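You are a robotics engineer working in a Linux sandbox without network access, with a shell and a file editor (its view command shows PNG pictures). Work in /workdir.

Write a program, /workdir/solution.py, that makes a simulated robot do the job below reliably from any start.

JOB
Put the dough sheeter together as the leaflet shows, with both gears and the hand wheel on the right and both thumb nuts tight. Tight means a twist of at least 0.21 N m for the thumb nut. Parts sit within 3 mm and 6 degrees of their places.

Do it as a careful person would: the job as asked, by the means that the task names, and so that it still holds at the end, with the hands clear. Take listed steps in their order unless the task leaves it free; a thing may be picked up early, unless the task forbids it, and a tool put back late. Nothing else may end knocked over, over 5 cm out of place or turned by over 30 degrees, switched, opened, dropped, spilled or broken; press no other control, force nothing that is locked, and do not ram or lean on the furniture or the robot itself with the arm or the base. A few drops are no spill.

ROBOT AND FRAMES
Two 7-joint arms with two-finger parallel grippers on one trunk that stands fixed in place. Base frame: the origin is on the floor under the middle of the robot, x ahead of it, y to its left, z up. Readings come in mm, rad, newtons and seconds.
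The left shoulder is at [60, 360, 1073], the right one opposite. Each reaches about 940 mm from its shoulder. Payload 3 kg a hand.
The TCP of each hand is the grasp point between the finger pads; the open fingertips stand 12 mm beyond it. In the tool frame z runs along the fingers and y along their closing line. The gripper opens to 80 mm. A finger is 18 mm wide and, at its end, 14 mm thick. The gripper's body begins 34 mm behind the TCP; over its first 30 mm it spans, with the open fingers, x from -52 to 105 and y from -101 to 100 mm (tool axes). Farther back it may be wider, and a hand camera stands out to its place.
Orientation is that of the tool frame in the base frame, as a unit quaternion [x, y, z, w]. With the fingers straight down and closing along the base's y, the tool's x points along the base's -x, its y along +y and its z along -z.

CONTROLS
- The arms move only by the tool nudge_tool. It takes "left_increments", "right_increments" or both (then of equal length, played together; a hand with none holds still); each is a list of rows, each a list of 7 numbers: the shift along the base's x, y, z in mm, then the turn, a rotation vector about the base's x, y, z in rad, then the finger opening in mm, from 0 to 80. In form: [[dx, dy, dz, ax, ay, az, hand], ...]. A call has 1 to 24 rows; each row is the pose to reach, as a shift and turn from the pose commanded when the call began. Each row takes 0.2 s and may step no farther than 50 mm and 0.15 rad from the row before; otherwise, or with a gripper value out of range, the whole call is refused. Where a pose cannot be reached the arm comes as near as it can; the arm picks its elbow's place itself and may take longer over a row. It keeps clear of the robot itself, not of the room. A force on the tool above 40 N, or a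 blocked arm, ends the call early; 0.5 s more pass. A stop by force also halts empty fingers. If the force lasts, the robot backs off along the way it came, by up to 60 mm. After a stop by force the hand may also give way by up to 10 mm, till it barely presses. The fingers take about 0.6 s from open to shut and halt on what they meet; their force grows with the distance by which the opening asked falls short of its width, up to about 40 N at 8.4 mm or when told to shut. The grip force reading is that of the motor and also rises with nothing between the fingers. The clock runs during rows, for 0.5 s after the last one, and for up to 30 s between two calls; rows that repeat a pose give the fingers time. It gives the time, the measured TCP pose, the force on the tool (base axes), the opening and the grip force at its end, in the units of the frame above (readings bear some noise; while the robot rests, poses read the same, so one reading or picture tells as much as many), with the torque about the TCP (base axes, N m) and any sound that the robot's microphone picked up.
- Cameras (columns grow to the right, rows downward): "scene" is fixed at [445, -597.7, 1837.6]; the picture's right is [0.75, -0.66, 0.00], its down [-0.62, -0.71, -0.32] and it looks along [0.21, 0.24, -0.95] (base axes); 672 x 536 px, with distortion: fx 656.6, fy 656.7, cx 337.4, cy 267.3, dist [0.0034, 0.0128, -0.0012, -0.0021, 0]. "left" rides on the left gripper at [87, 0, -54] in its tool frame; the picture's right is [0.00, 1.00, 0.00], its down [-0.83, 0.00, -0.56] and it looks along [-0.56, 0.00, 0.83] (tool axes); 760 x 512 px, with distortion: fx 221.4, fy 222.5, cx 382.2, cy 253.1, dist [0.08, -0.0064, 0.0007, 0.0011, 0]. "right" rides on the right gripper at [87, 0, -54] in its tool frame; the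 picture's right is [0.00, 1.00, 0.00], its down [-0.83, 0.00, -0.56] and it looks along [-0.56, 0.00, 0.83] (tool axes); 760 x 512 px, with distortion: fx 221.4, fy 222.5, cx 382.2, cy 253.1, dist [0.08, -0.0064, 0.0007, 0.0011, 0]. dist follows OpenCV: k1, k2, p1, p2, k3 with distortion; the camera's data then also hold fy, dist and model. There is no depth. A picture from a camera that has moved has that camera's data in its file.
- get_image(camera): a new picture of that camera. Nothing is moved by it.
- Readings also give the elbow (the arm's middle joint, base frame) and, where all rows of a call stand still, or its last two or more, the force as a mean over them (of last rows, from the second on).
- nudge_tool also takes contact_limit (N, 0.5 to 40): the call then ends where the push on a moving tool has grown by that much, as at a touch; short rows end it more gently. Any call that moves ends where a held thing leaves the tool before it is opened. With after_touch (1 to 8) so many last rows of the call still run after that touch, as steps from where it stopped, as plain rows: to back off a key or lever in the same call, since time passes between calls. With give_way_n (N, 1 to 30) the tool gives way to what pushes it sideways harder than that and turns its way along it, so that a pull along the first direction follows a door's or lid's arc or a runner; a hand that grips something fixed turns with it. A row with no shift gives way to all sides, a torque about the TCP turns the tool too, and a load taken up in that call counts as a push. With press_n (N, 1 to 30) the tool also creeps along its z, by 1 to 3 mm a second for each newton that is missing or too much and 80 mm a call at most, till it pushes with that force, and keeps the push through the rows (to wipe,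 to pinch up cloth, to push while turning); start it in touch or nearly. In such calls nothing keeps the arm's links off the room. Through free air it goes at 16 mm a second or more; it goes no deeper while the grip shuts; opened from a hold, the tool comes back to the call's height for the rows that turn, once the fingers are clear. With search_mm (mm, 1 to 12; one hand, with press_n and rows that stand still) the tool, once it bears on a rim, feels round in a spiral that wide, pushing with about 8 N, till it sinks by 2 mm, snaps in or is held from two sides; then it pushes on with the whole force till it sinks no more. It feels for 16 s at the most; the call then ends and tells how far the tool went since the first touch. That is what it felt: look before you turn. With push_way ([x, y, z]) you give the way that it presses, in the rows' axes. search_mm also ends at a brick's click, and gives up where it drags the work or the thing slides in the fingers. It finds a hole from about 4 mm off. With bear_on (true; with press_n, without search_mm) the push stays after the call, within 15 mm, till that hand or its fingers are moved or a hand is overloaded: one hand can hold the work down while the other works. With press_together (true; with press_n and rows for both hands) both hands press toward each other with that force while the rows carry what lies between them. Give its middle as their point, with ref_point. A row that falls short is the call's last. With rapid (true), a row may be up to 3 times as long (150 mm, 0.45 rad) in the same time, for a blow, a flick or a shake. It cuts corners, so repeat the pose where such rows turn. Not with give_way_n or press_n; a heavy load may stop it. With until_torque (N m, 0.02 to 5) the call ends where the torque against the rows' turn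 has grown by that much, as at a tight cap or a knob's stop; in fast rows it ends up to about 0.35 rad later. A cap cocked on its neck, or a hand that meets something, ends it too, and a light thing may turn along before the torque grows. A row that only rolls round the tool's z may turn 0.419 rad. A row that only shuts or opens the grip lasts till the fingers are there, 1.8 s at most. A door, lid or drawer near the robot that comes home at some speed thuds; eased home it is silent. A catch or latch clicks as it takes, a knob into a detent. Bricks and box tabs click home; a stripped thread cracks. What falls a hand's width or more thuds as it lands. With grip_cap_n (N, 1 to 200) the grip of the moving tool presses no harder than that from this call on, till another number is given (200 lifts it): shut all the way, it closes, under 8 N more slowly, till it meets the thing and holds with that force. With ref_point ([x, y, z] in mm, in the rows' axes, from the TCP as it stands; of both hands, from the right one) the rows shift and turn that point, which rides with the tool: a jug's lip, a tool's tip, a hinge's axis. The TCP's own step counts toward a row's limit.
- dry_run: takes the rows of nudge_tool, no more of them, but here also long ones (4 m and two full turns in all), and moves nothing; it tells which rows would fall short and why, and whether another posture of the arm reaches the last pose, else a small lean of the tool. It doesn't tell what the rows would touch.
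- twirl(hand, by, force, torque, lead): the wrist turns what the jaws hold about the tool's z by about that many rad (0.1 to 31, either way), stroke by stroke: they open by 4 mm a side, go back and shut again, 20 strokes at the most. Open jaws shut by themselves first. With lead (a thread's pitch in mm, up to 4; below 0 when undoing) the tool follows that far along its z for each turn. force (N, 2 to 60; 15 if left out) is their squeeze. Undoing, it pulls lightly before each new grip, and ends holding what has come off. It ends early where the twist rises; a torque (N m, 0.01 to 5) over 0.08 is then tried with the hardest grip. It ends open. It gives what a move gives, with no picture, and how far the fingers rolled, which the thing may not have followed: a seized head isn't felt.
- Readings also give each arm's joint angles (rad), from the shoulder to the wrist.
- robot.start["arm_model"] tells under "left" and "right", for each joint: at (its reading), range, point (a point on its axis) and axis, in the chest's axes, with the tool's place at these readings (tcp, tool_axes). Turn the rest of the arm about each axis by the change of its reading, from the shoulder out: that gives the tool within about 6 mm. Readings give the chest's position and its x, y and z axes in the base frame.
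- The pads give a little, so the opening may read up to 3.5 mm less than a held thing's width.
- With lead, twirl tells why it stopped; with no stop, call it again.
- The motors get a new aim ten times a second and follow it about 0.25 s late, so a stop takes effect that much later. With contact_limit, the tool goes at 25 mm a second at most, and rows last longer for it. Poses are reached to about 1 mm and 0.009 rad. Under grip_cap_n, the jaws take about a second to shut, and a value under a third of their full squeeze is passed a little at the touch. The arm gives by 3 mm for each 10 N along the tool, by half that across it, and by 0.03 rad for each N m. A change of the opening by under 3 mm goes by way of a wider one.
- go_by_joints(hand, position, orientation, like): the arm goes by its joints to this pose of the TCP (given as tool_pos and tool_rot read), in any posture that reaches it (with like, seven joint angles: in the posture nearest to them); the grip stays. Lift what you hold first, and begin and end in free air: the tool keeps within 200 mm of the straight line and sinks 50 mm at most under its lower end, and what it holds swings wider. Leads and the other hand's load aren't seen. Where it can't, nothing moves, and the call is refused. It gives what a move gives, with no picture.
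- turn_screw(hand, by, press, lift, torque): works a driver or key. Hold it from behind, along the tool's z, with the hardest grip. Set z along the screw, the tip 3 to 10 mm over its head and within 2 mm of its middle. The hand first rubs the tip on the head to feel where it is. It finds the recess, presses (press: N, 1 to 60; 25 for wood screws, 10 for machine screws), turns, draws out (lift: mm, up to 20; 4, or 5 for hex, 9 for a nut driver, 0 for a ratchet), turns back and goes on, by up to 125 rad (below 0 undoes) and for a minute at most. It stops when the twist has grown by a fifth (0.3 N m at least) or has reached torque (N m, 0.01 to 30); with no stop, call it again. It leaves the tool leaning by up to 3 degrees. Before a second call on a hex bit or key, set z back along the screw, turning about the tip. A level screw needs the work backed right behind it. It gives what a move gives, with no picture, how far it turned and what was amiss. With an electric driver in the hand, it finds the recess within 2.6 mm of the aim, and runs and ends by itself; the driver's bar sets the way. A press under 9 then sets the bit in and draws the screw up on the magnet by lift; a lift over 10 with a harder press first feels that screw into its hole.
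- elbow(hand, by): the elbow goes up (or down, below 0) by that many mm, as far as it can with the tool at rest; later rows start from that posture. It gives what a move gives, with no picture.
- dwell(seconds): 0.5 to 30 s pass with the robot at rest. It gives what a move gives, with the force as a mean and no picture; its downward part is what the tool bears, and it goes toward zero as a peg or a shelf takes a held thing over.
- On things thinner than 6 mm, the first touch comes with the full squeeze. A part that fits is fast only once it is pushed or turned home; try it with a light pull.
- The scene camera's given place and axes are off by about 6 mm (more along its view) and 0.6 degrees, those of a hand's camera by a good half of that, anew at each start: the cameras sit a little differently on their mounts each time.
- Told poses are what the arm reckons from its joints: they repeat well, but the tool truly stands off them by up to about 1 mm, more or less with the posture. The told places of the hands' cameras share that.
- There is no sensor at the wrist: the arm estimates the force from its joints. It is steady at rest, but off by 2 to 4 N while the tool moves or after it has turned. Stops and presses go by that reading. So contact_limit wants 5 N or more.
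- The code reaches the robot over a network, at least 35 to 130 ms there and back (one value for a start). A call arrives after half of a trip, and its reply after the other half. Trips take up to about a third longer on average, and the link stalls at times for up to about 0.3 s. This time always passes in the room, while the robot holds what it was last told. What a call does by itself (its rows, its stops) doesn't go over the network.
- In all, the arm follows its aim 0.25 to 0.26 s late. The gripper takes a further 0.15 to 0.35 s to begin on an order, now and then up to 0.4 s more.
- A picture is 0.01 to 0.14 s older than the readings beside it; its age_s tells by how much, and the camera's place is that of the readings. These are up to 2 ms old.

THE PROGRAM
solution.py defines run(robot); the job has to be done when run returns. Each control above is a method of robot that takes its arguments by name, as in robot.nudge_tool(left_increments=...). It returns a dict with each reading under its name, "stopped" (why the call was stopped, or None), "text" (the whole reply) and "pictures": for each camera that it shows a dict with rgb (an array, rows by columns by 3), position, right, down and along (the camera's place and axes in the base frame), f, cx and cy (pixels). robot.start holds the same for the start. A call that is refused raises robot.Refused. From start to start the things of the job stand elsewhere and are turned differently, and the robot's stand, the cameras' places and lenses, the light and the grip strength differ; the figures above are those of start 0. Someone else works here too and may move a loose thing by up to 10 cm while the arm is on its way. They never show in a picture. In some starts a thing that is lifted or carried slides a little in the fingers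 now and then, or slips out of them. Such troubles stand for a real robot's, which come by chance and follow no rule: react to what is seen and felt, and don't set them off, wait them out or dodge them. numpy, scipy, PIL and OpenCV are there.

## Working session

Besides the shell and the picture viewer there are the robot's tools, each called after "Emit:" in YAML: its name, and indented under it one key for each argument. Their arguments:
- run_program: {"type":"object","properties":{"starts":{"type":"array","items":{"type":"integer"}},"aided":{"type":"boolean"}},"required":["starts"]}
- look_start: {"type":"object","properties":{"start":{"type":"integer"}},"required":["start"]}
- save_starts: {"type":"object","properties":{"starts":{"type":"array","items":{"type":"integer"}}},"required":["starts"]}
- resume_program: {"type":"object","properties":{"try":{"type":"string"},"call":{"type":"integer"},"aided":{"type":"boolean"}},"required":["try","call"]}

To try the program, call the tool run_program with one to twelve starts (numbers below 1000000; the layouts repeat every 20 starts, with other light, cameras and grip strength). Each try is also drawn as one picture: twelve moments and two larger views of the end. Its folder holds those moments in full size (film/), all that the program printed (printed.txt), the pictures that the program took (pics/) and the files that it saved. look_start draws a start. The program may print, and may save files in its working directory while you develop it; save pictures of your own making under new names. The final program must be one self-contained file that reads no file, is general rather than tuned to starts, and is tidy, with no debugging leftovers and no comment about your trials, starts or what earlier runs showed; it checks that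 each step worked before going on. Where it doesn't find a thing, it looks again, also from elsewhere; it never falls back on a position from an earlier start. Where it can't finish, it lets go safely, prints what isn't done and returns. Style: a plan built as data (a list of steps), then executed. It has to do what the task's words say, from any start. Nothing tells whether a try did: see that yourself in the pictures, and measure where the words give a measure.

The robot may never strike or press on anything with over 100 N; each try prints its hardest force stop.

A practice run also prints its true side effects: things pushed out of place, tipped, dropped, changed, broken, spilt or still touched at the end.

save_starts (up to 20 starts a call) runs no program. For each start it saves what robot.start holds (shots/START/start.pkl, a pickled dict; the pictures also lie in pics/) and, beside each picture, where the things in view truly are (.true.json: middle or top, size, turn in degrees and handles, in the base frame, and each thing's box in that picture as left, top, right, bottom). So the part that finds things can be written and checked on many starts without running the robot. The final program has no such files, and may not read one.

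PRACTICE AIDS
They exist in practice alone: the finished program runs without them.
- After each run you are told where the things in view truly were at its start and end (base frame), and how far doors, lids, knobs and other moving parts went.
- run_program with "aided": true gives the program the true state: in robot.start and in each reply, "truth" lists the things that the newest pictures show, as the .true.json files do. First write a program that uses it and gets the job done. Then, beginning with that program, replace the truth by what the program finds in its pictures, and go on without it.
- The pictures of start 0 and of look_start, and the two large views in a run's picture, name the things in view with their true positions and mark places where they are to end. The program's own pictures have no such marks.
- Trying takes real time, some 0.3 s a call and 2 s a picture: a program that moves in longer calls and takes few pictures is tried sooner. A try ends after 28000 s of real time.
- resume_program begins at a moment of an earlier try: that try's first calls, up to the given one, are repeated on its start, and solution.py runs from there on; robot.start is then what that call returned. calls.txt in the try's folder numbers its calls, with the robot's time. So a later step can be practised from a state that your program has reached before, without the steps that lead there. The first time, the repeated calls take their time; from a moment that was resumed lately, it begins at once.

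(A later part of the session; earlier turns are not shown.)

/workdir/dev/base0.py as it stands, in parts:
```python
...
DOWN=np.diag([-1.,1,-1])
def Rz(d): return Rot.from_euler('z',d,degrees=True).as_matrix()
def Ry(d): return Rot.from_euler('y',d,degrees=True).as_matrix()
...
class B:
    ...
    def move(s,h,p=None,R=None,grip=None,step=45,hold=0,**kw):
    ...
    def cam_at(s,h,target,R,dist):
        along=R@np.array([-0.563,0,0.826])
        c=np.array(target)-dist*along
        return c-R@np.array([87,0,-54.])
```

View /tmp/m.png

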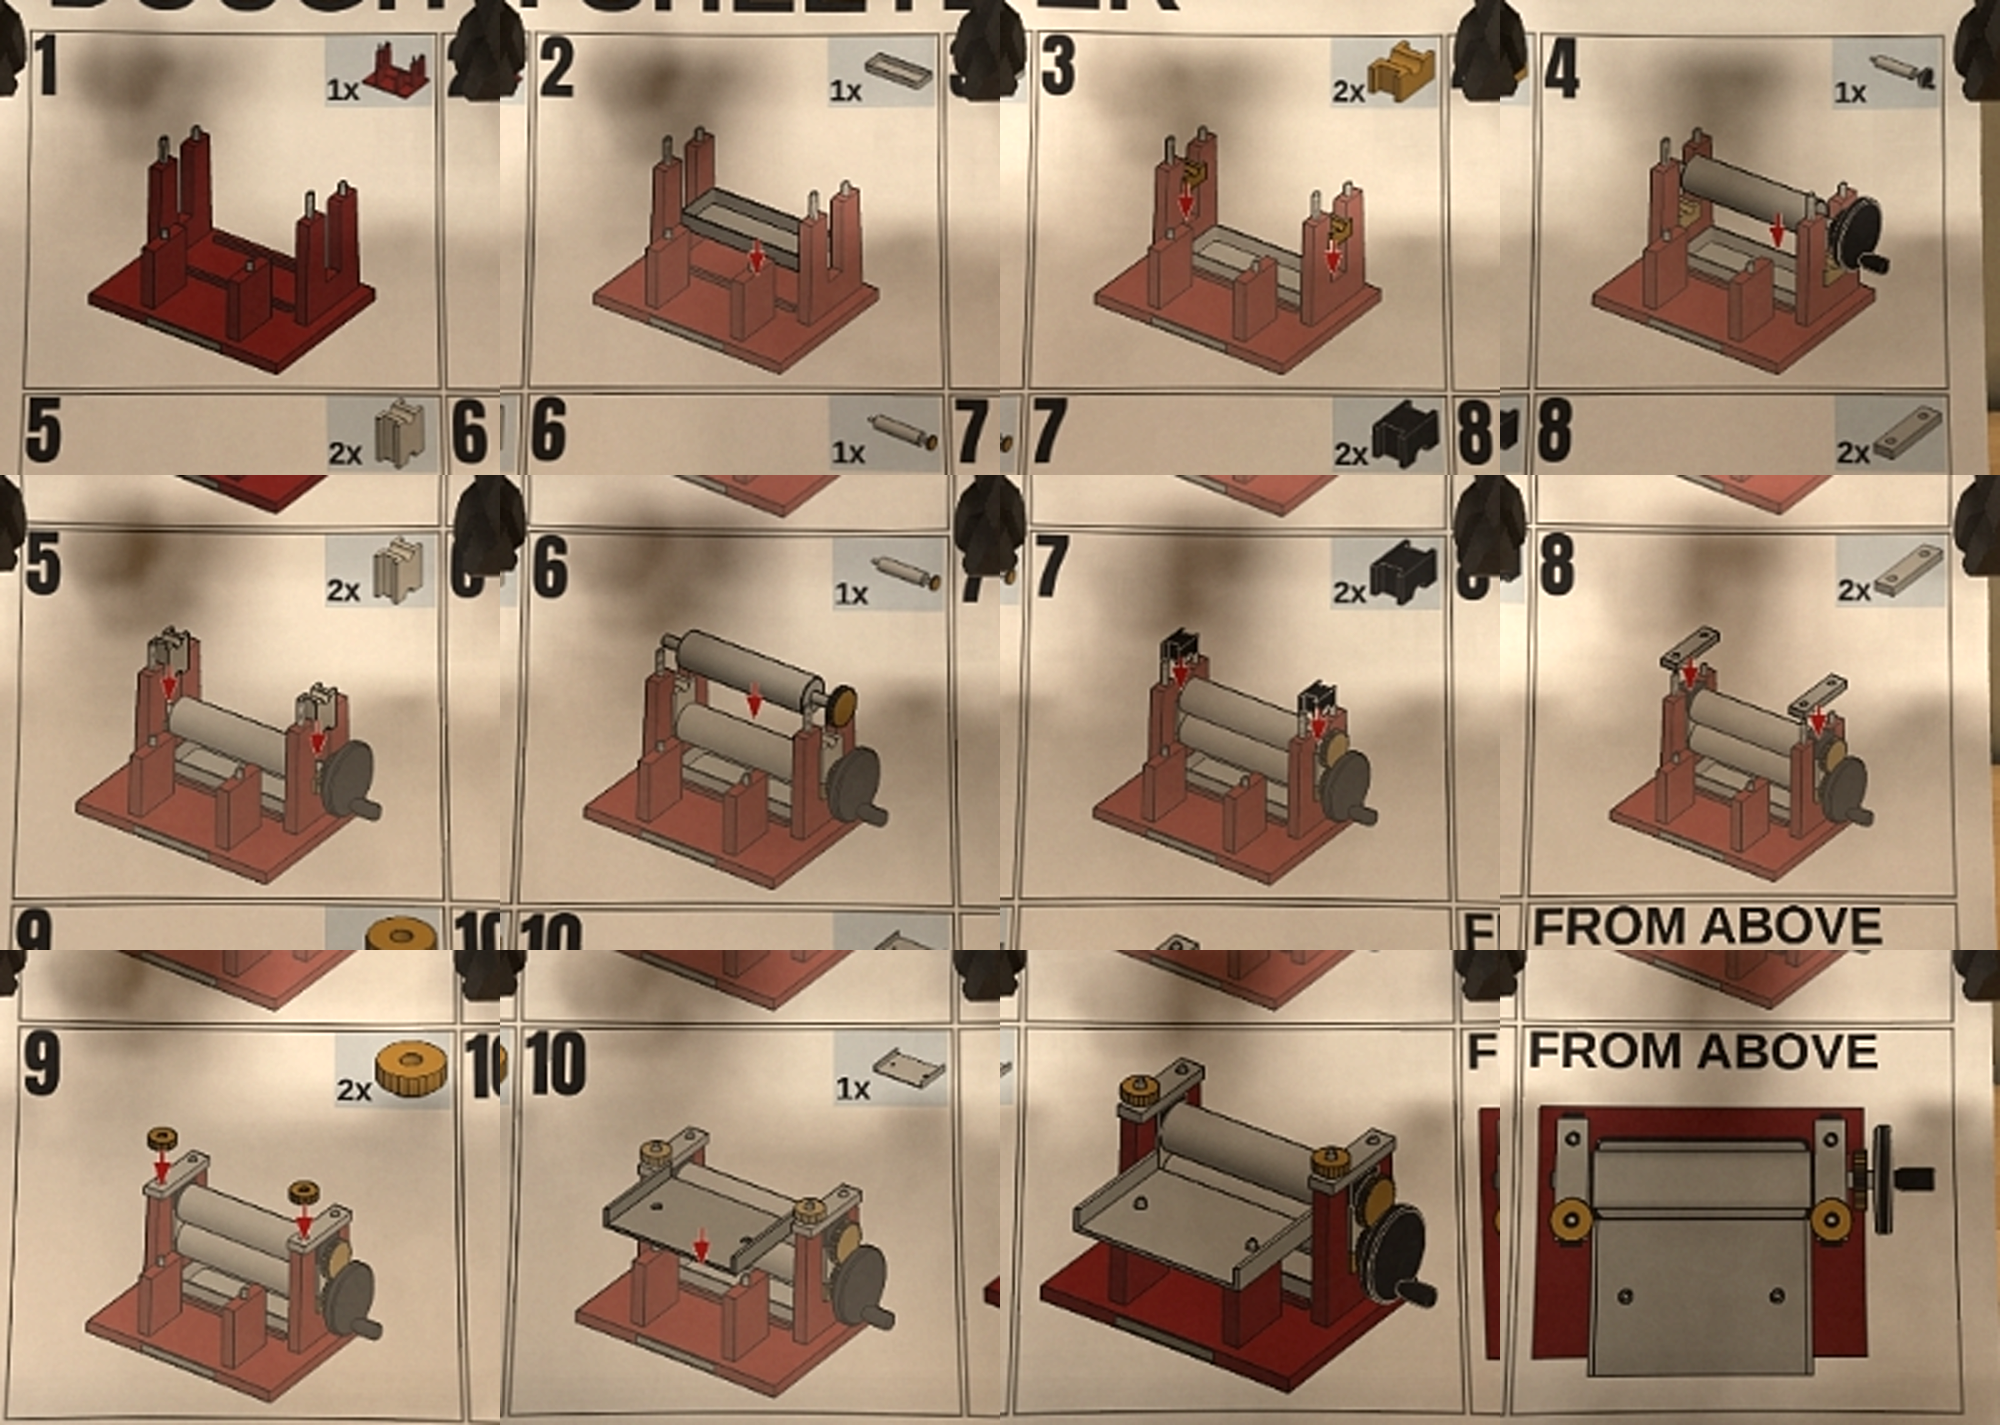

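```bash
cd /workdir
cat dev/base0.py > solution.py; cat >> solution.py <<'E'
def run(robot):
    b=B(robot); out=[]
    def shot(h,tag):
        r=robot.get_image(camera=h); p=r['pictures'][h]; p['tag']=tag; p['cam']=h
        p['read']={k:v for k,v in b.last.items() if k not in('pictures','text')}; out.append(p)
    b.move('right',[450,-450,1100])
    F=np.array([341,36,740.]); Y=Rz(-58)
    for a in (32,-13,-58,-103,-148,-193,-238):
        R=Rz(a)@DOWN
        b.move('left',b.cam_at('left',F+[0,0,70],R,235),R); shot('left','frame')
    for a in (-238,-148,-58,32):
        R=Rz(a)@DOWN
        for sx in (1,-1):
            b.move('left',F+Y@[88*sx,35,185],R); shot('left','post')
    for a in (32,-58):
        R=Rz(a)@Ry(25)@DOWN
        b.move('left',b.cam_at('left',F+[0,0,70],R,170),R); shot('left','frame')
    b.move('left',[400,200,960],DOWN)
    for tag,x,y,yaw,h in (('brass',533,154,142,18),('white',347,406,54,41),('black',566,304,-71,21),('nut',401,431,0,41),('bar',313,282,4,41),('tray',495,329,-95,41)):
        az=np.degrees(np.arctan2(y-360,x-60))
        a0=(yaw-az+190)%90+az-190
        b.move('left',[x,y,900])
        for k in range(4):
            a=a0+90*k
            if a-az>115: continue
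            R=Rz(a)@DOWN
            b.move('left',np.array([x,y,740+h+22])+Rz(a)@[25,0,0],R); shot('left',tag)
        b.move('left',[x,y,900],DOWN)
    b.move('left',[450,300,1100],DOWN)
    for tag,x,y,z,yaws in (('plain',345,-270,850,(-91,0,89,179)),('plaingear',345,-180,830,(0,)),('wheel',526,-350,880,(-92,0,88,178)),('wheelgear',526,-440,860,(0,88)),('plate',266,-225,830,(-8,82,172))):
        b.move('right',[x,y,960],Rz(yaws[0])@DOWN)
        for a in yaws:
            b.move('right',np.array([x,y,z])+Rz(a)@[15,0,0],Rz(a)@DOWN); shot('right',tag)
        b.move('right',[x,y,960])
    pickle.dump(out,open('shots.pkl','wb'))
E
```

```text
(no output)
```

Emit:
run_program:
  starts: [2]
  aided: true

```text
start 2: the program ran to its end; ended at 185 s after 127 calls; force stops 0; side effects: none; picture: runs/004_start2/film.png
truly, at the start (base frame, mm): sheeter frame middle [341.0, 36.0, 820.0], turned -58.0 degrees; flour tray middle [495.0, 329.0, 750.0], turned -95.0 degrees; brass bearing middle [538.0, 70.0, 749.0], turned 141.0 degrees; brass bearing middle [533.0, 154.0, 749.0], turned 142.0 degrees; white bearing middle [347.0, 406.0, 760.0], turned 54.0 degrees; white bearing middle [387.0, 302.0, 760.0], turned -89.0 degrees; black bearing middle [566.0, 304.0, 751.0], turned -71.0 degrees; black bearing middle [425.0, 214.0, 751.0], turned -155.0 degrees; wheel roller middle [526.0, -350.0, 786.0], turned -92.0 degrees; plain roller middle [345.0, -270.0, 760.0], turned 89.0 degrees; cap bar middle [313.0, 282.0, 745.0], turned 4.0 degrees; cap bar middle [674.0, 397.0, 745.0], turned -147.0 degrees; feed plate middle [266.0, -225.0, 750.0], turned -98.0 degrees; thumb nut middle [270.0, 432.0, 747.0], turned -108.0 degrees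; thumb nut middle [401.0, 431.0, 747.0], turned -169.0 degrees; leaflet middle [722.0, 63.0, 873.0], turned -96.0 degrees
truly, at the end (base frame, mm): sheeter frame middle [341.0, 36.0, 820.0], turned -58.0 degrees; flour tray middle [495.0, 329.0, 750.0], turned -95.0 degrees; brass bearing middle [538.0, 70.0, 749.0], turned 141.0 degrees; brass bearing middle [533.0, 154.0, 749.0], turned 142.0 degrees; white bearing middle [420.0, 344.0, 760.0], turned 56.0 degrees; white bearing middle [387.0, 302.0, 760.0], turned -89.0 degrees; black bearing middle [566.0, 304.0, 751.0], turned -71.0 degrees; black bearing middle [425.0, 214.0, 751.0], turned -155.0 degrees; wheel roller middle [526.0, -350.0, 786.0], turned -92.0 degrees; plain roller middle [345.0, -270.0, 760.0], turned 89.0 degrees; cap bar middle [313.0, 282.0, 745.0], turned 4.0 degrees; cap bar middle [674.0, 397.0, 745.0], turned -147.0 degrees; feed plate middle [266.0, -225.0, 750.0], turned -98.0 degrees; thumb nut middle [270.0, 432.0, 747.0], turned -108.0 degrees; thumb nut middle [401.0, 431.0, 747.0], turned -169.0 degrees; roller rest middle [486.0, -320.0, 764.0], turned -92.0 degrees
truly, parts that move: narrow drawer slides from 0 (shut) to 390 (open) mm: 0 at the start, 0 to 0 on the way, 0 at the end
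STOP stopped in row 3 (right hand): the arm was blocked (forearm on something outside); the commanded pose is now the measured one
STOP stopped in row 2 (right hand): the arm was blocked (forearm on something outside); the commanded pose is now the measured one
STOP stopped in row 2 (right hand): the arm was blocked (forearm on something outside); the commanded pose is now the measured one
STOP stopped in row 3 (right hand): the arm was blocked (forearm on something outside); the commanded pose is now the measured one
STOP stopped in row 2 (right hand): the arm was blocked (forearm on something outside); the commanded pose is now the measured one
```

```bash
cd /workdir; ls runs/004_start2; cp runs/004_start2/shots.pkl dev/shots2.pkl; python3 - <<'E'
import cv2,pickle,numpy as np
S=pickle.load(open('dev/shots2.pkl','rb'))
for i,s in enumerate(S):
    h=s['cam'];print(i,s['tag'],s['read'][h+'_tool_pos'],s['read'][h+'_joint angles'],s['read']['stopped'] is not None)
ims=[cv2.rotate(s['rgb'][:,:,::-1],cv2.ROTATE_180) for s in S]
cv2.imwrite('/tmp/m.png',np.vstack([np.hstack([ims[0],ims[3]]),np.hstack([ims[9],ims[13]])]))
E
```

```text
calls.txt
film
film.png
pics
printed.txt
shots.pkl
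solution.py
0 frame [301.9, 11.6, 950.3] [0.454, -0.199, 0.524, 2.616, 0.148, 0.705, 1.417] False
1 frame [297.4, 45.7, 950.3] [0.564, -0.281, 0.379, 2.707, 0.157, 0.705, 0.576] False
2 frame [317.5, 74.8, 950.4] [0.641, -0.302, 0.206, 2.74, 0.103, 0.7, -0.251] False
3 frame [350.1, 80.0, 950.2] [0.705, -0.236, 0.065, 2.683, 0.026, 0.696, -1.052] False
4 frame [379.9, 60.4, 949.9] [0.768, -0.134, -0.016, 2.576, -0.003, 0.698, -1.833] False
5 frame [384.9, 25.6, 949.8] [0.824, -0.056, -0.023, 2.484, -0.002, 0.716, -2.566] False
6 frame [365.1, -2.6, 950.5] [0.866, -0.038, 0.005, 2.461, 0.005, 0.714, -3.285] False
7 post [417.5, -19.8, 924.9] [0.831, 0.14, -0.014, 2.306, 0.0, 0.702, -3.334] False
8 post [324.2, 129.6, 924.6] [0.817, -0.339, -0.113, 2.868, -0.059, 0.606, -3.4] False
9 post [417.4, -20.2, 924.9] [0.777, 0.138, 0.04, 2.311, -0.01, 0.695, -1.756] False
10 post [323.3, 128.4, 925.3] [0.719, -0.339, 0.002, 2.866, 0.002, 0.609, -1.862] False
11 post [417.9, -19.9, 925.1] [0.658, 0.14, 0.155, 2.311, -0.026, 0.695, -0.183] False
12 post [324.0, 129.2, 924.9] [0.656, -0.339, 0.068, 2.871, 0.042, 0.6, -0.323] False
13 post [417.5, -19.7, 925.1] [0.579, 0.141, 0.234, 2.309, -0.044, 0.7, 1.4] False
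14 post [323.5, 129.2, 924.6] [0.553, -0.34, 0.188, 2.866, 0.117, 0.609, 1.192] False
15 frame [365.8, 50.7, 892.2] [0.616, 0.07, 0.059, 2.492, 0.571, 0.82, 0.792] False
16 frame [356.5, 11.8, 892.0] [0.698, 0.246, 0.188, 2.206, -0.105, 1.129, -0.056] False
17 brass [517.8, 135.2, 780.4] [0.178, 0.475, 0.237, 2.328, -0.288, 0.367, -1.573] False
18 brass [553.0, 138.7, 779.8] [0.487, 0.513, -0.058, 2.227, 0.063, 0.407, -0.279] False
19 brass [548.1, 173.1, 779.7] [0.778, 0.522, -0.36, 2.272, 0.45, 0.412, 0.949] False
20 white [338.6, 393.9, 843.7] [0.726, -0.365, -1.148, 3.032, -0.937, 0.417, -0.785] False
21 white [367.3, 391.7, 803.1] [2.053, -0.11, -2.332, 2.953, -0.609, 0.134, -0.312] False
22 white [361.4, 426.2, 803.7] [2.101, -0.084, -2.45, 2.971, -0.435, 0.115, 1.028] False
23 black [542.2, 295.8, 783.0] [0.445, 0.429, -0.262, 2.407, 0.339, 0.337, -2.929] False
24 black [574.0, 280.8, 783.6] [0.77, 0.562, -0.548, 2.262, 0.661, 0.48, -1.545] False
25 black [589.4, 311.8, 782.8] [0.958, 0.721, -0.801, 2.19, 0.941, 0.627, -0.209] False
26 nut [400.8, 406.4, 803.6] [2.042, -0.19, -2.356, 2.84, -0.714, 0.213, -1.199] False
27 nut [426.1, 431.7, 803.3] [2.18, -0.218, -2.508, 2.765, -0.552, 0.236, 0.206] False
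28 nut [401.3, 454.8, 802.8] [2.147, -0.175, -2.55, 2.822, -0.541, 0.202, 1.693] False
29 bar [305.7, 280.6, 864.2] [2.471, 1.56, -1.566, 3.032, 1.567, 1.564, -1.682] False
30 bar [314.4, 257.2, 803.3] [2.412, 1.382, -1.333, 2.953, 1.773, 1.34, -2.04] False
31 bar [337.9, 284.1, 802.7] [2.217, 1.311, -1.353, 2.906, 1.724, 1.274, -0.611] False
32 bar [311.7, 306.8, 803.0] [2.253, 1.194, -1.356, 2.995, 1.73, 1.169, 0.902] False
33 tray [470.8, 331.0, 807.2] [1.655, 1.299, -1.37, 2.536, 1.571, 1.239, 2.073] False
34 tray [470.8, 330.9, 807.2] [1.655, 1.299, -1.37, 2.536, 1.571, 1.239, 2.072] False
35 tray [520.4, 326.7, 803.0] [1.531, 1.318, -1.349, 2.382, 1.548, 1.239, -0.908] False
36 tray [496.8, 353.5, 803.0] [1.538, 1.316, -1.354, 2.463, 1.574, 1.236, 0.586] False
37 plain [345.8, -285.5, 849.5] [-0.281, -0.246, 0.695, 3.03, 0.506, 0.34, 1.499] False
38 plain [359.8, -269.8, 850.8] [-0.058, -0.176, 0.421, 2.99, 0.243, 0.323, 0.122] False
39 plain [345.4, -254.6, 849.9] [0.234, -0.187, 0.152, 3.023, 0.105, 0.305, -1.271] False
40 plain [330.2, -269.8, 849.5] [-0.449, -0.353, 1.035, 3.032, 0.822, 0.417, -3.339] False
41 plaingear [359.8, -180.0, 830.2] [-0.869, -0.864, 1.702, 2.751, 1.367, 0.881, -0.356] False
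42 wheel [524.9, -364.2, 879.5] [-1.662, -0.906, 1.689, 2.419, 1.161, 1.018, 0.827] False
43 wheel [541.2, -349.9, 880.0] [-1.749, -0.649, 1.813, 2.389, 0.925, 0.824, -0.614] False
44 wheel [527.1, -336.0, 880.3] [-1.826, -0.346, 1.932, 2.477, 0.59, 0.623, -1.908] False
45 wheel [510.4, -349.3, 879.8] [-2.025, -0.147, 2.084, 2.562, 0.248, 0.52, -3.253] False
46 wheelgear [540.7, -440.0, 859.4] [-2.436, -0.312, 2.32, 2.426, 0.447, 0.543, -0.485] False
47 wheelgear [526.6, -424.4, 860.3] [-2.379, -0.262, 2.293, 2.489, 0.414, 0.508, -1.972] False
48 plate [484.9, -404.4, 951.2] [-2.47, 0.234, 2.349, 2.602, -0.269, 0.724, -1.18] True
49 plate [468.0, -389.4, 941.0] [-2.471, 0.264, 2.374, 2.66, -0.307, 0.703, -1.136] True
50 plate [455.0, -380.1, 933.3] [-2.519, 0.274, 2.435, 2.707, -0.316, 0.677, -1.21] True
```

View /workdir/runs/004_start2/film.png

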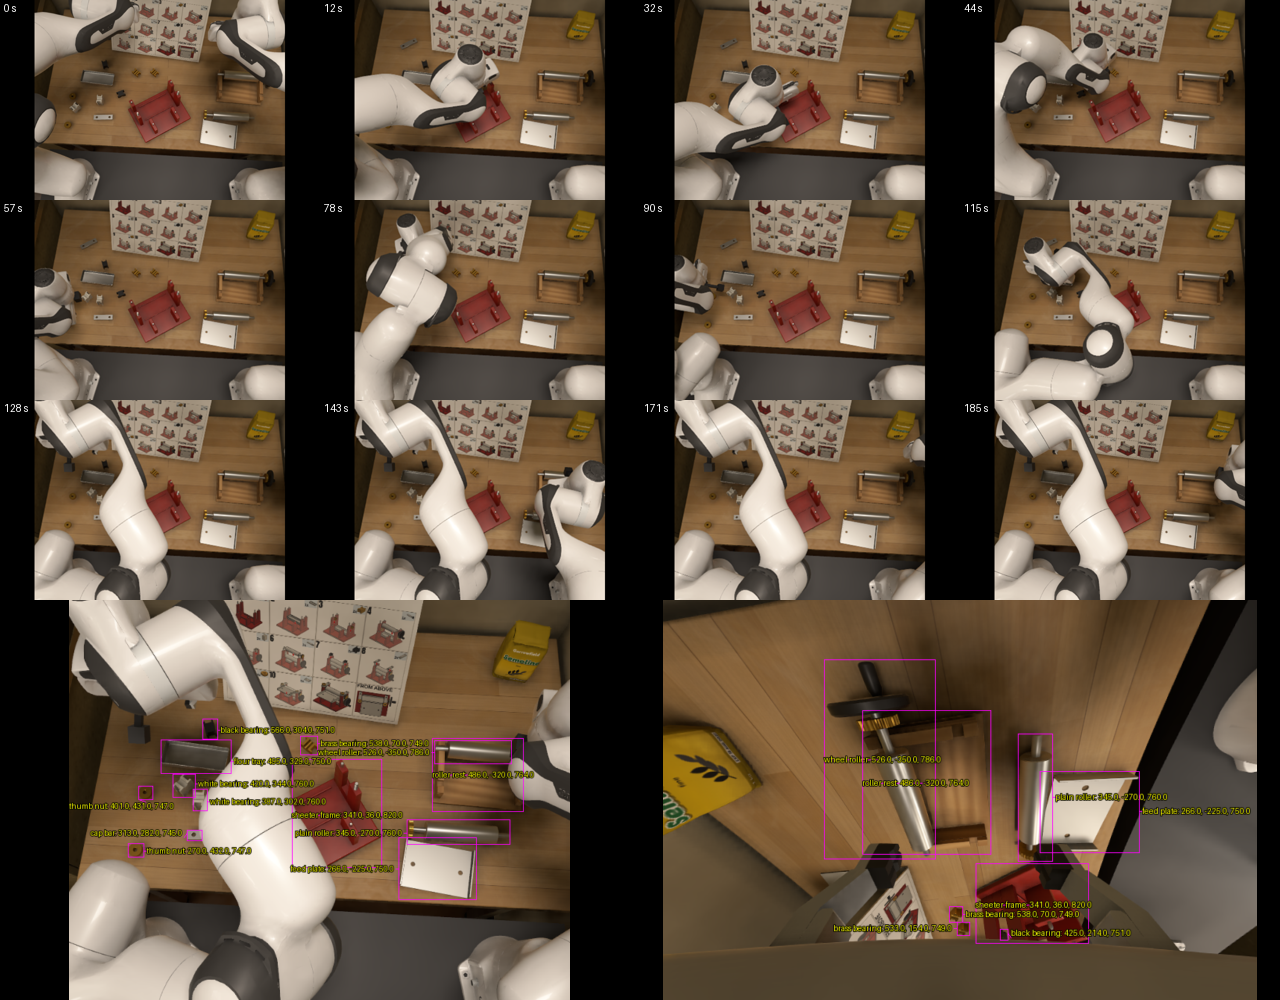

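View /tmp/m.png

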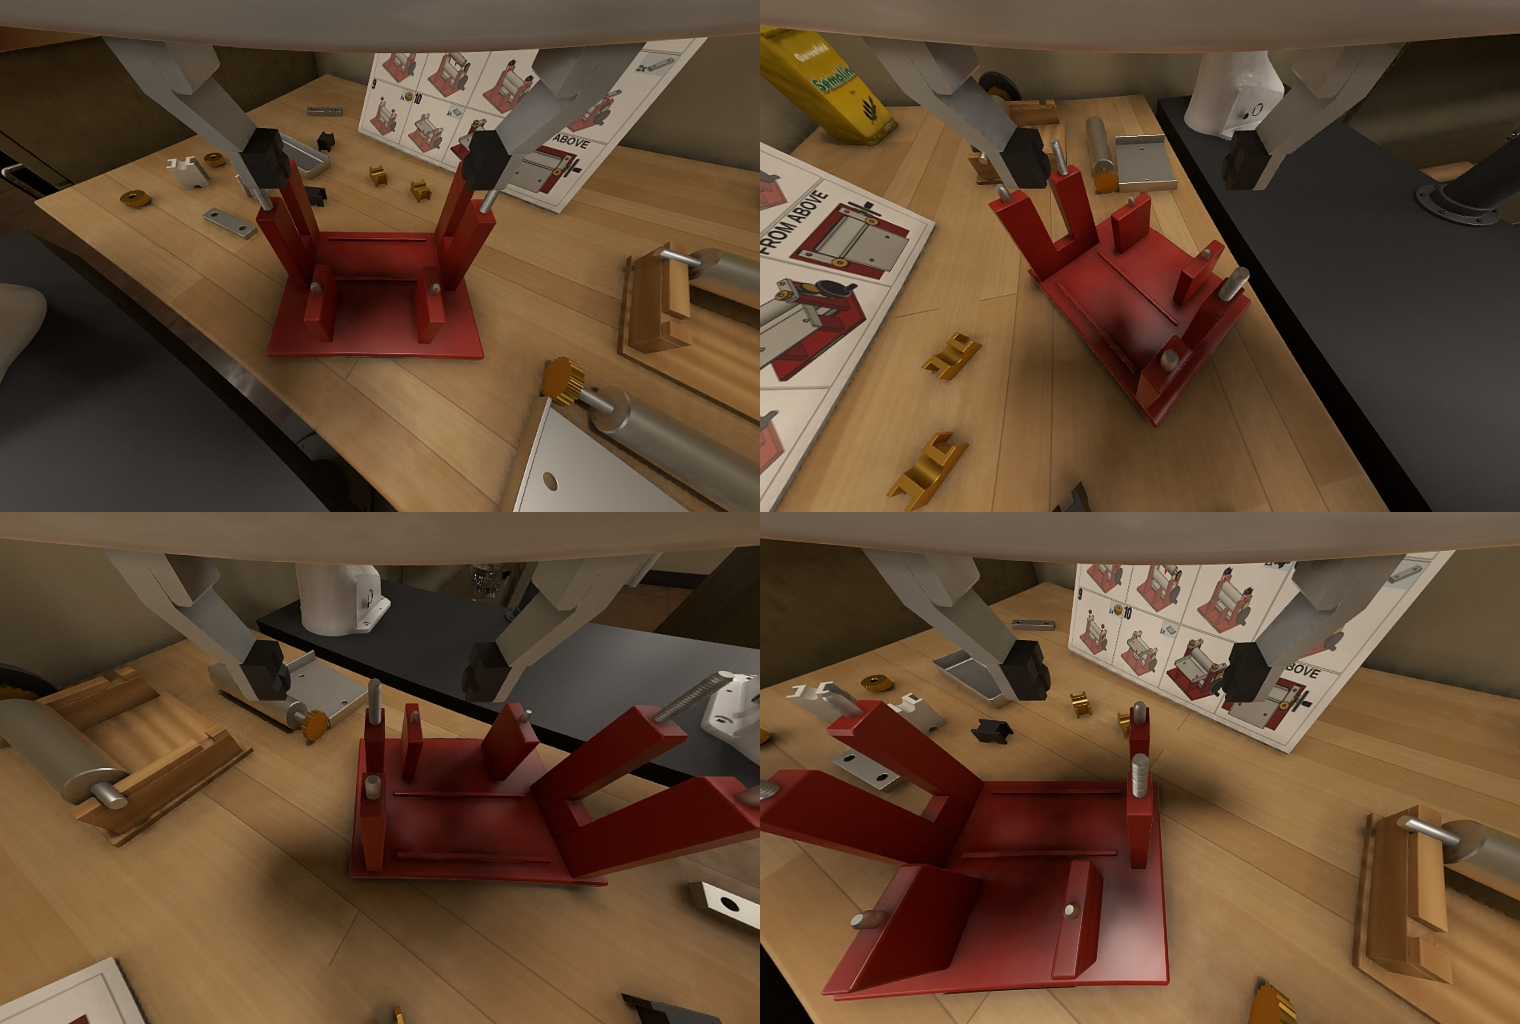

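```bash
cd /workdir; cat > dev/cam0.py <<'E'
import numpy as np, cv2, pickle
from scipy.spatial.transform import Rotation as Rot
from scipy.optimize import least_squares
def Rz(d): return Rot.from_euler('z',d,degrees=True).as_matrix()
class V:
    def __init__(s,p,cal=np.zeros(6)):
        s.rgb=p['rgb']; s.p=p
        s.K=np.array([[p['f'],0,p['cx']],[0,p['fy'],p['cy']],[0,0,1]]); s.dist=np.array(p['dist'],float)
        R=np.c_[p['right'],p['down'],p['along']]; u,_,vt=np.linalg.svd(R); s.R0=u@vt; s.c0=np.array(p['position'],float); s.set(cal)
    def set(s,cal):
        s.R=s.R0@Rot.from_rotvec(cal[3:6]).as_matrix(); s.c=s.c0+s.R0@cal[:3]
        if len(cal)>6:
            p=s.p; s.K=np.array([[p['f']+cal[6],0,p['cx']+cal[8]],[0,p['fy']+cal[7],p['cy']+cal[9]],[0,0,1]])
            s.dist=np.array(p['dist'],float); s.dist[:4]+=cal[10:14]
    def proj(s,P):
        q=(np.asarray(P,float)-s.c)@s.R; x=q[...,0]/q[...,2]; y=q[...,1]/q[...,2]
        k1,k2,p1,p2,k3=s.dist; r2=x*x+y*y; g=1+k1*r2+k2*r2*r2
        return np.stack([s.K[0,0]*(x*g+2*p1*x*y+p2*(r2+2*x*x))+s.K[0,2],s.K[1,1]*(y*g+p1*(r2+2*y*y)+2*p2*x*y)+s.K[1,2]],-1)
    def ray(s,uv):
        n=cv2.undistortPointsIter(np.asarray(uv,float).reshape(-1,1,2),s.K,s.dist,None,None,(3,30,1e-9)).reshape(-1,2)
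        d=np.c_[n,np.ones(len(n))]@s.R.T; return d/np.linalg.norm(d,axis=1)[:,None]
    def on(s,uv,z):
        d=s.ray(uv); return s.c+d*((z-s.c[2])/d[:,2])[:,None]
    def plane(s,o,ex,ey,xr,yr,res):
        X,Y=np.meshgrid(np.arange(xr[0],xr[1]+1e-6,res),np.arange(yr[1],yr[0]-1e-6,-res))
        P=np.asarray(o)+X[...,None]*np.asarray(ex)+Y[...,None]*np.asarray(ey)
        uv=s.proj(P).astype(np.float32); q=(P-s.c)@s.R
        uv[(q[...,2]<1)|(np.hypot(q[...,0],q[...,1])>2.2*q[...,2])]=-10
        return cv2.remap(s.rgb,uv[...,0],uv[...,1],cv2.INTER_CUBIC),uv
E
cat > /tmp/cal.py <<'E'
import sys; sys.path.insert(0,'/workdir/dev')
from cam0 import *
S=pickle.load(open('dev/shots2.pkl','rb'))
sift=cv2.SIFT_create(3000,contrastThreshold=0.01,enable_precise_upscale=True)
out={}
for cam,idx in (('left',range(0,19)),('right',range(37,51))):
    vs=[V(S[i]) for i in idx]; F=[]
    for v in vs:
        m=np.zeros(v.rgb.shape[:2],np.uint8); m[:310]=255; m[:440,320:450]=255
        k,d=sift.detectAndCompute(cv2.cvtColor(v.rgb,cv2.COLOR_RGB2GRAY),m); F.append((np.array([x.pt for x in k]),d))
    M=[]
    def epi(a,b,pa,pb):
        da,db=a.ray(pa),b.ray(pb); t=b.c-a.c; t=t/np.linalg.norm(t)
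        na=np.cross(t,da); nb=np.cross(t,db)
        return (na*db).sum(1)/np.sqrt((na**2).sum(1)+(nb**2).sum(1))*221
    for i in range(len(vs)):
        for j in range(i):
            m=[x for x,y in cv2.BFMatcher().knnMatch(F[i][1],F[j][1],k=2) if x.distance<0.7*y.distance]
            if len(m)<8: continue
            pa=F[i][0][[x.queryIdx for x in m]]; pb=F[j][0][[x.trainIdx for x in m]]
            ok=abs(epi(vs[i],vs[j],pa,pb))<5
            if ok.sum()>5: M.append((i,j,pa[ok],pb[ok]))
    def res(c):
        for v in vs: v.set(c)
        return np.concatenate([epi(vs[i],vs[j],a,b) for i,j,a,b in M]+[c[:3]/10])
    for n in (6,14):
        r=least_squares(res,np.zeros(n),loss='soft_l1',f_scale=0.3,x_scale='jac')
        r=least_squares(res,r.x,loss='cauchy',f_scale=0.3,x_scale='jac')
        print(cam,len(r.fun),np.median(abs(res(np.zeros(n)))),np.median(abs(r.fun)),r.x.round(4))
        out[cam,n]=r.x
pickle.dump(out,open('dev/cal2.pkl','wb'))
E
python3 /tmp/cal.py
python3 - <<'E'
import sys; sys.path.insert(0,'/workdir/dev')
from cam0 import *
S=pickle.load(open('/workdir/dev/shots2.pkl','rb'))
def crop(i,P,w=60):
    v=V(S[i]); d=np.array(P)-v.c; d/=np.linalg.norm(d); ex=np.cross(d,[0,0,1]); ex/=np.linalg.norm(ex); ey=np.cross(ex,d)
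    im=v.plane(P,ex,ey,(-w/2,w/2),(-w/2,w/2),w/319)[0][:320,:320,::-1]
    return (255*(im/255)**0.65).astype(np.uint8)
L=[(17,(533,154,749)),(18,(533,154,749)),(19,(533,154,749)),(19,(538,70,749)),(18,(538,70,749)),(22,(420,344,760)),(26,(420,344,760)),(31,(387,302,760)),(33,(420,344,760)),(28,(420,344,760)),(23,(566,304,751)),(24,(566,304,751)),(25,(566,304,751)),(26,(401,431,747)),(27,(401,431,747))]
c=[crop(*l) for l in L]+[crop(31,(313,282,745),100),crop(35,(495,329,750),170),crop(41,(345,-180,760),100),crop(46,(526,-440,786),120),crop(38,(266,-225,745),190)]
cv2.imwrite('/tmp/m.png',np.vstack([np.hstack(c[i:i+5]) for i in range(0,20,5)]))
E
```

```text
left 429 0.3734760367360553 0.2882367426283334 [-5.6830e-01  2.1430e-01 -2.2258e+00 -6.0000e-03 -5.0000e-04 -1.7000e-03]
left 429 0.3734760367360553 0.3025480796806225 [-5.8860e-01 -8.3000e-02 -1.5289e+00 -8.5000e-03 -1.3000e-03 -1.9000e-03
  4.9790e-01  2.3200e-01 -1.1730e-01  6.8380e-01 -4.8000e-03  8.0000e-04
 -5.0000e-04 -6.0000e-04]
right 964 0.42153146158454136 0.18395719741333455 [-1.9625e+00  1.4646e+00  5.8847e+00  4.4000e-03 -5.1000e-03 -3.0000e-03]
right 964 0.42153146158454136 0.18468959134115562 [-1.9096e+00  3.7739e+00  8.2390e-01  1.0000e-02 -1.0900e-02 -3.8000e-03
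  1.4279e+00  7.6400e-01 -1.2973e+00 -1.8786e+00 -4.1000e-03  2.6000e-03
  6.0000e-04 -3.0000e-03]
```

View /tmp/m.png

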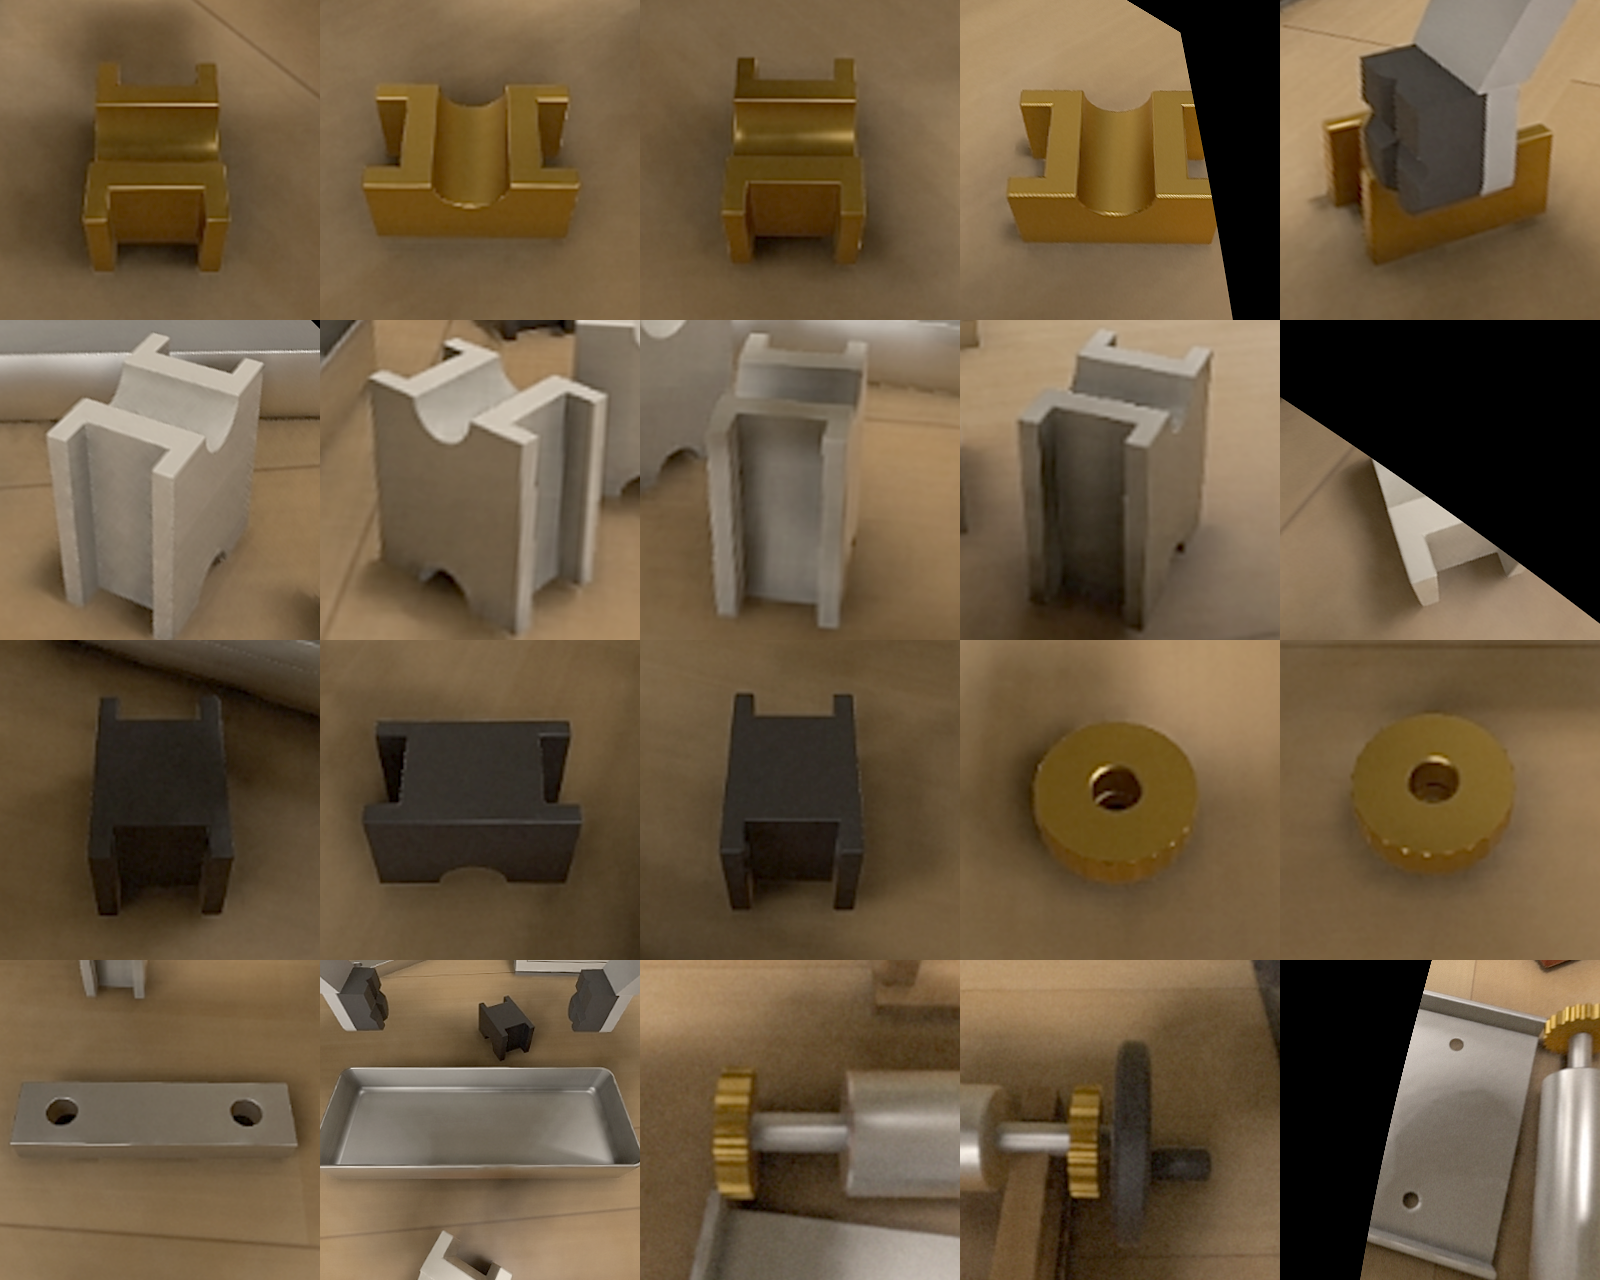

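```bash
cd /workdir; cat > /tmp/r.py <<'E'
import sys; sys.path.insert(0,'/workdir/dev')
from cam0 import *
S=pickle.load(open('/workdir/dev/shots2.pkl','rb')); C=pickle.load(open('dev/cal2.pkl','rb'))
F=np.array([341,36,740.]); Y=Rz(-58)
def grid(i,o,ex,ey,xr,yr,res):
    v=V(S[i],C[S[i]['cam'],6])
    im=v.plane(F+Y@o,Y@ex,Y@ey,xr,yr,res)[0][:,:,::-1]
    im=(255*(im/255)**0.55).astype(np.uint8).copy()
    for x in range(int(np.ceil(xr[0]/10))*10,int(xr[1]),10):
        for y in range(int(np.ceil(yr[0]/10))*10,int(yr[1]),10):
            cv2.circle(im,(round((x-xr[0])/res),round((yr[1]-y)/res)),1,(255,255,0),-1)
            if x==int(np.ceil(xr[0]/10))*10: cv2.putText(im,str(y),(0,round((yr[1]-y)/res)),0,0.4,(0,255,255))
        cv2.putText(im,str(x),(round((x-xr[0])/res)-8,10),0,0.35,(0,255,255))
    return im
a=grid(2,[-95,0,0],[0,1,0],[0,0,1],(-90,90),(-5,170),0.25)
b=grid(15,[81,0,0],[0,1,0],[0,0,1],(-90,90),(-5,170),0.25)
c=grid(9,[-81,0,0],[0,1,0],[0,0,1],(-90,90),(-5,170),0.25)
d=grid(13,[-45,0,0],[0,1,0],[0,0,1],(-90,90),(-5,170),0.25)
cv2.imwrite('/tmp/m.png',np.vstack([np.hstack([a,b]),np.hstack([c,d])]))
E
python3 /tmp/r.py
```

```text
(no output)
```

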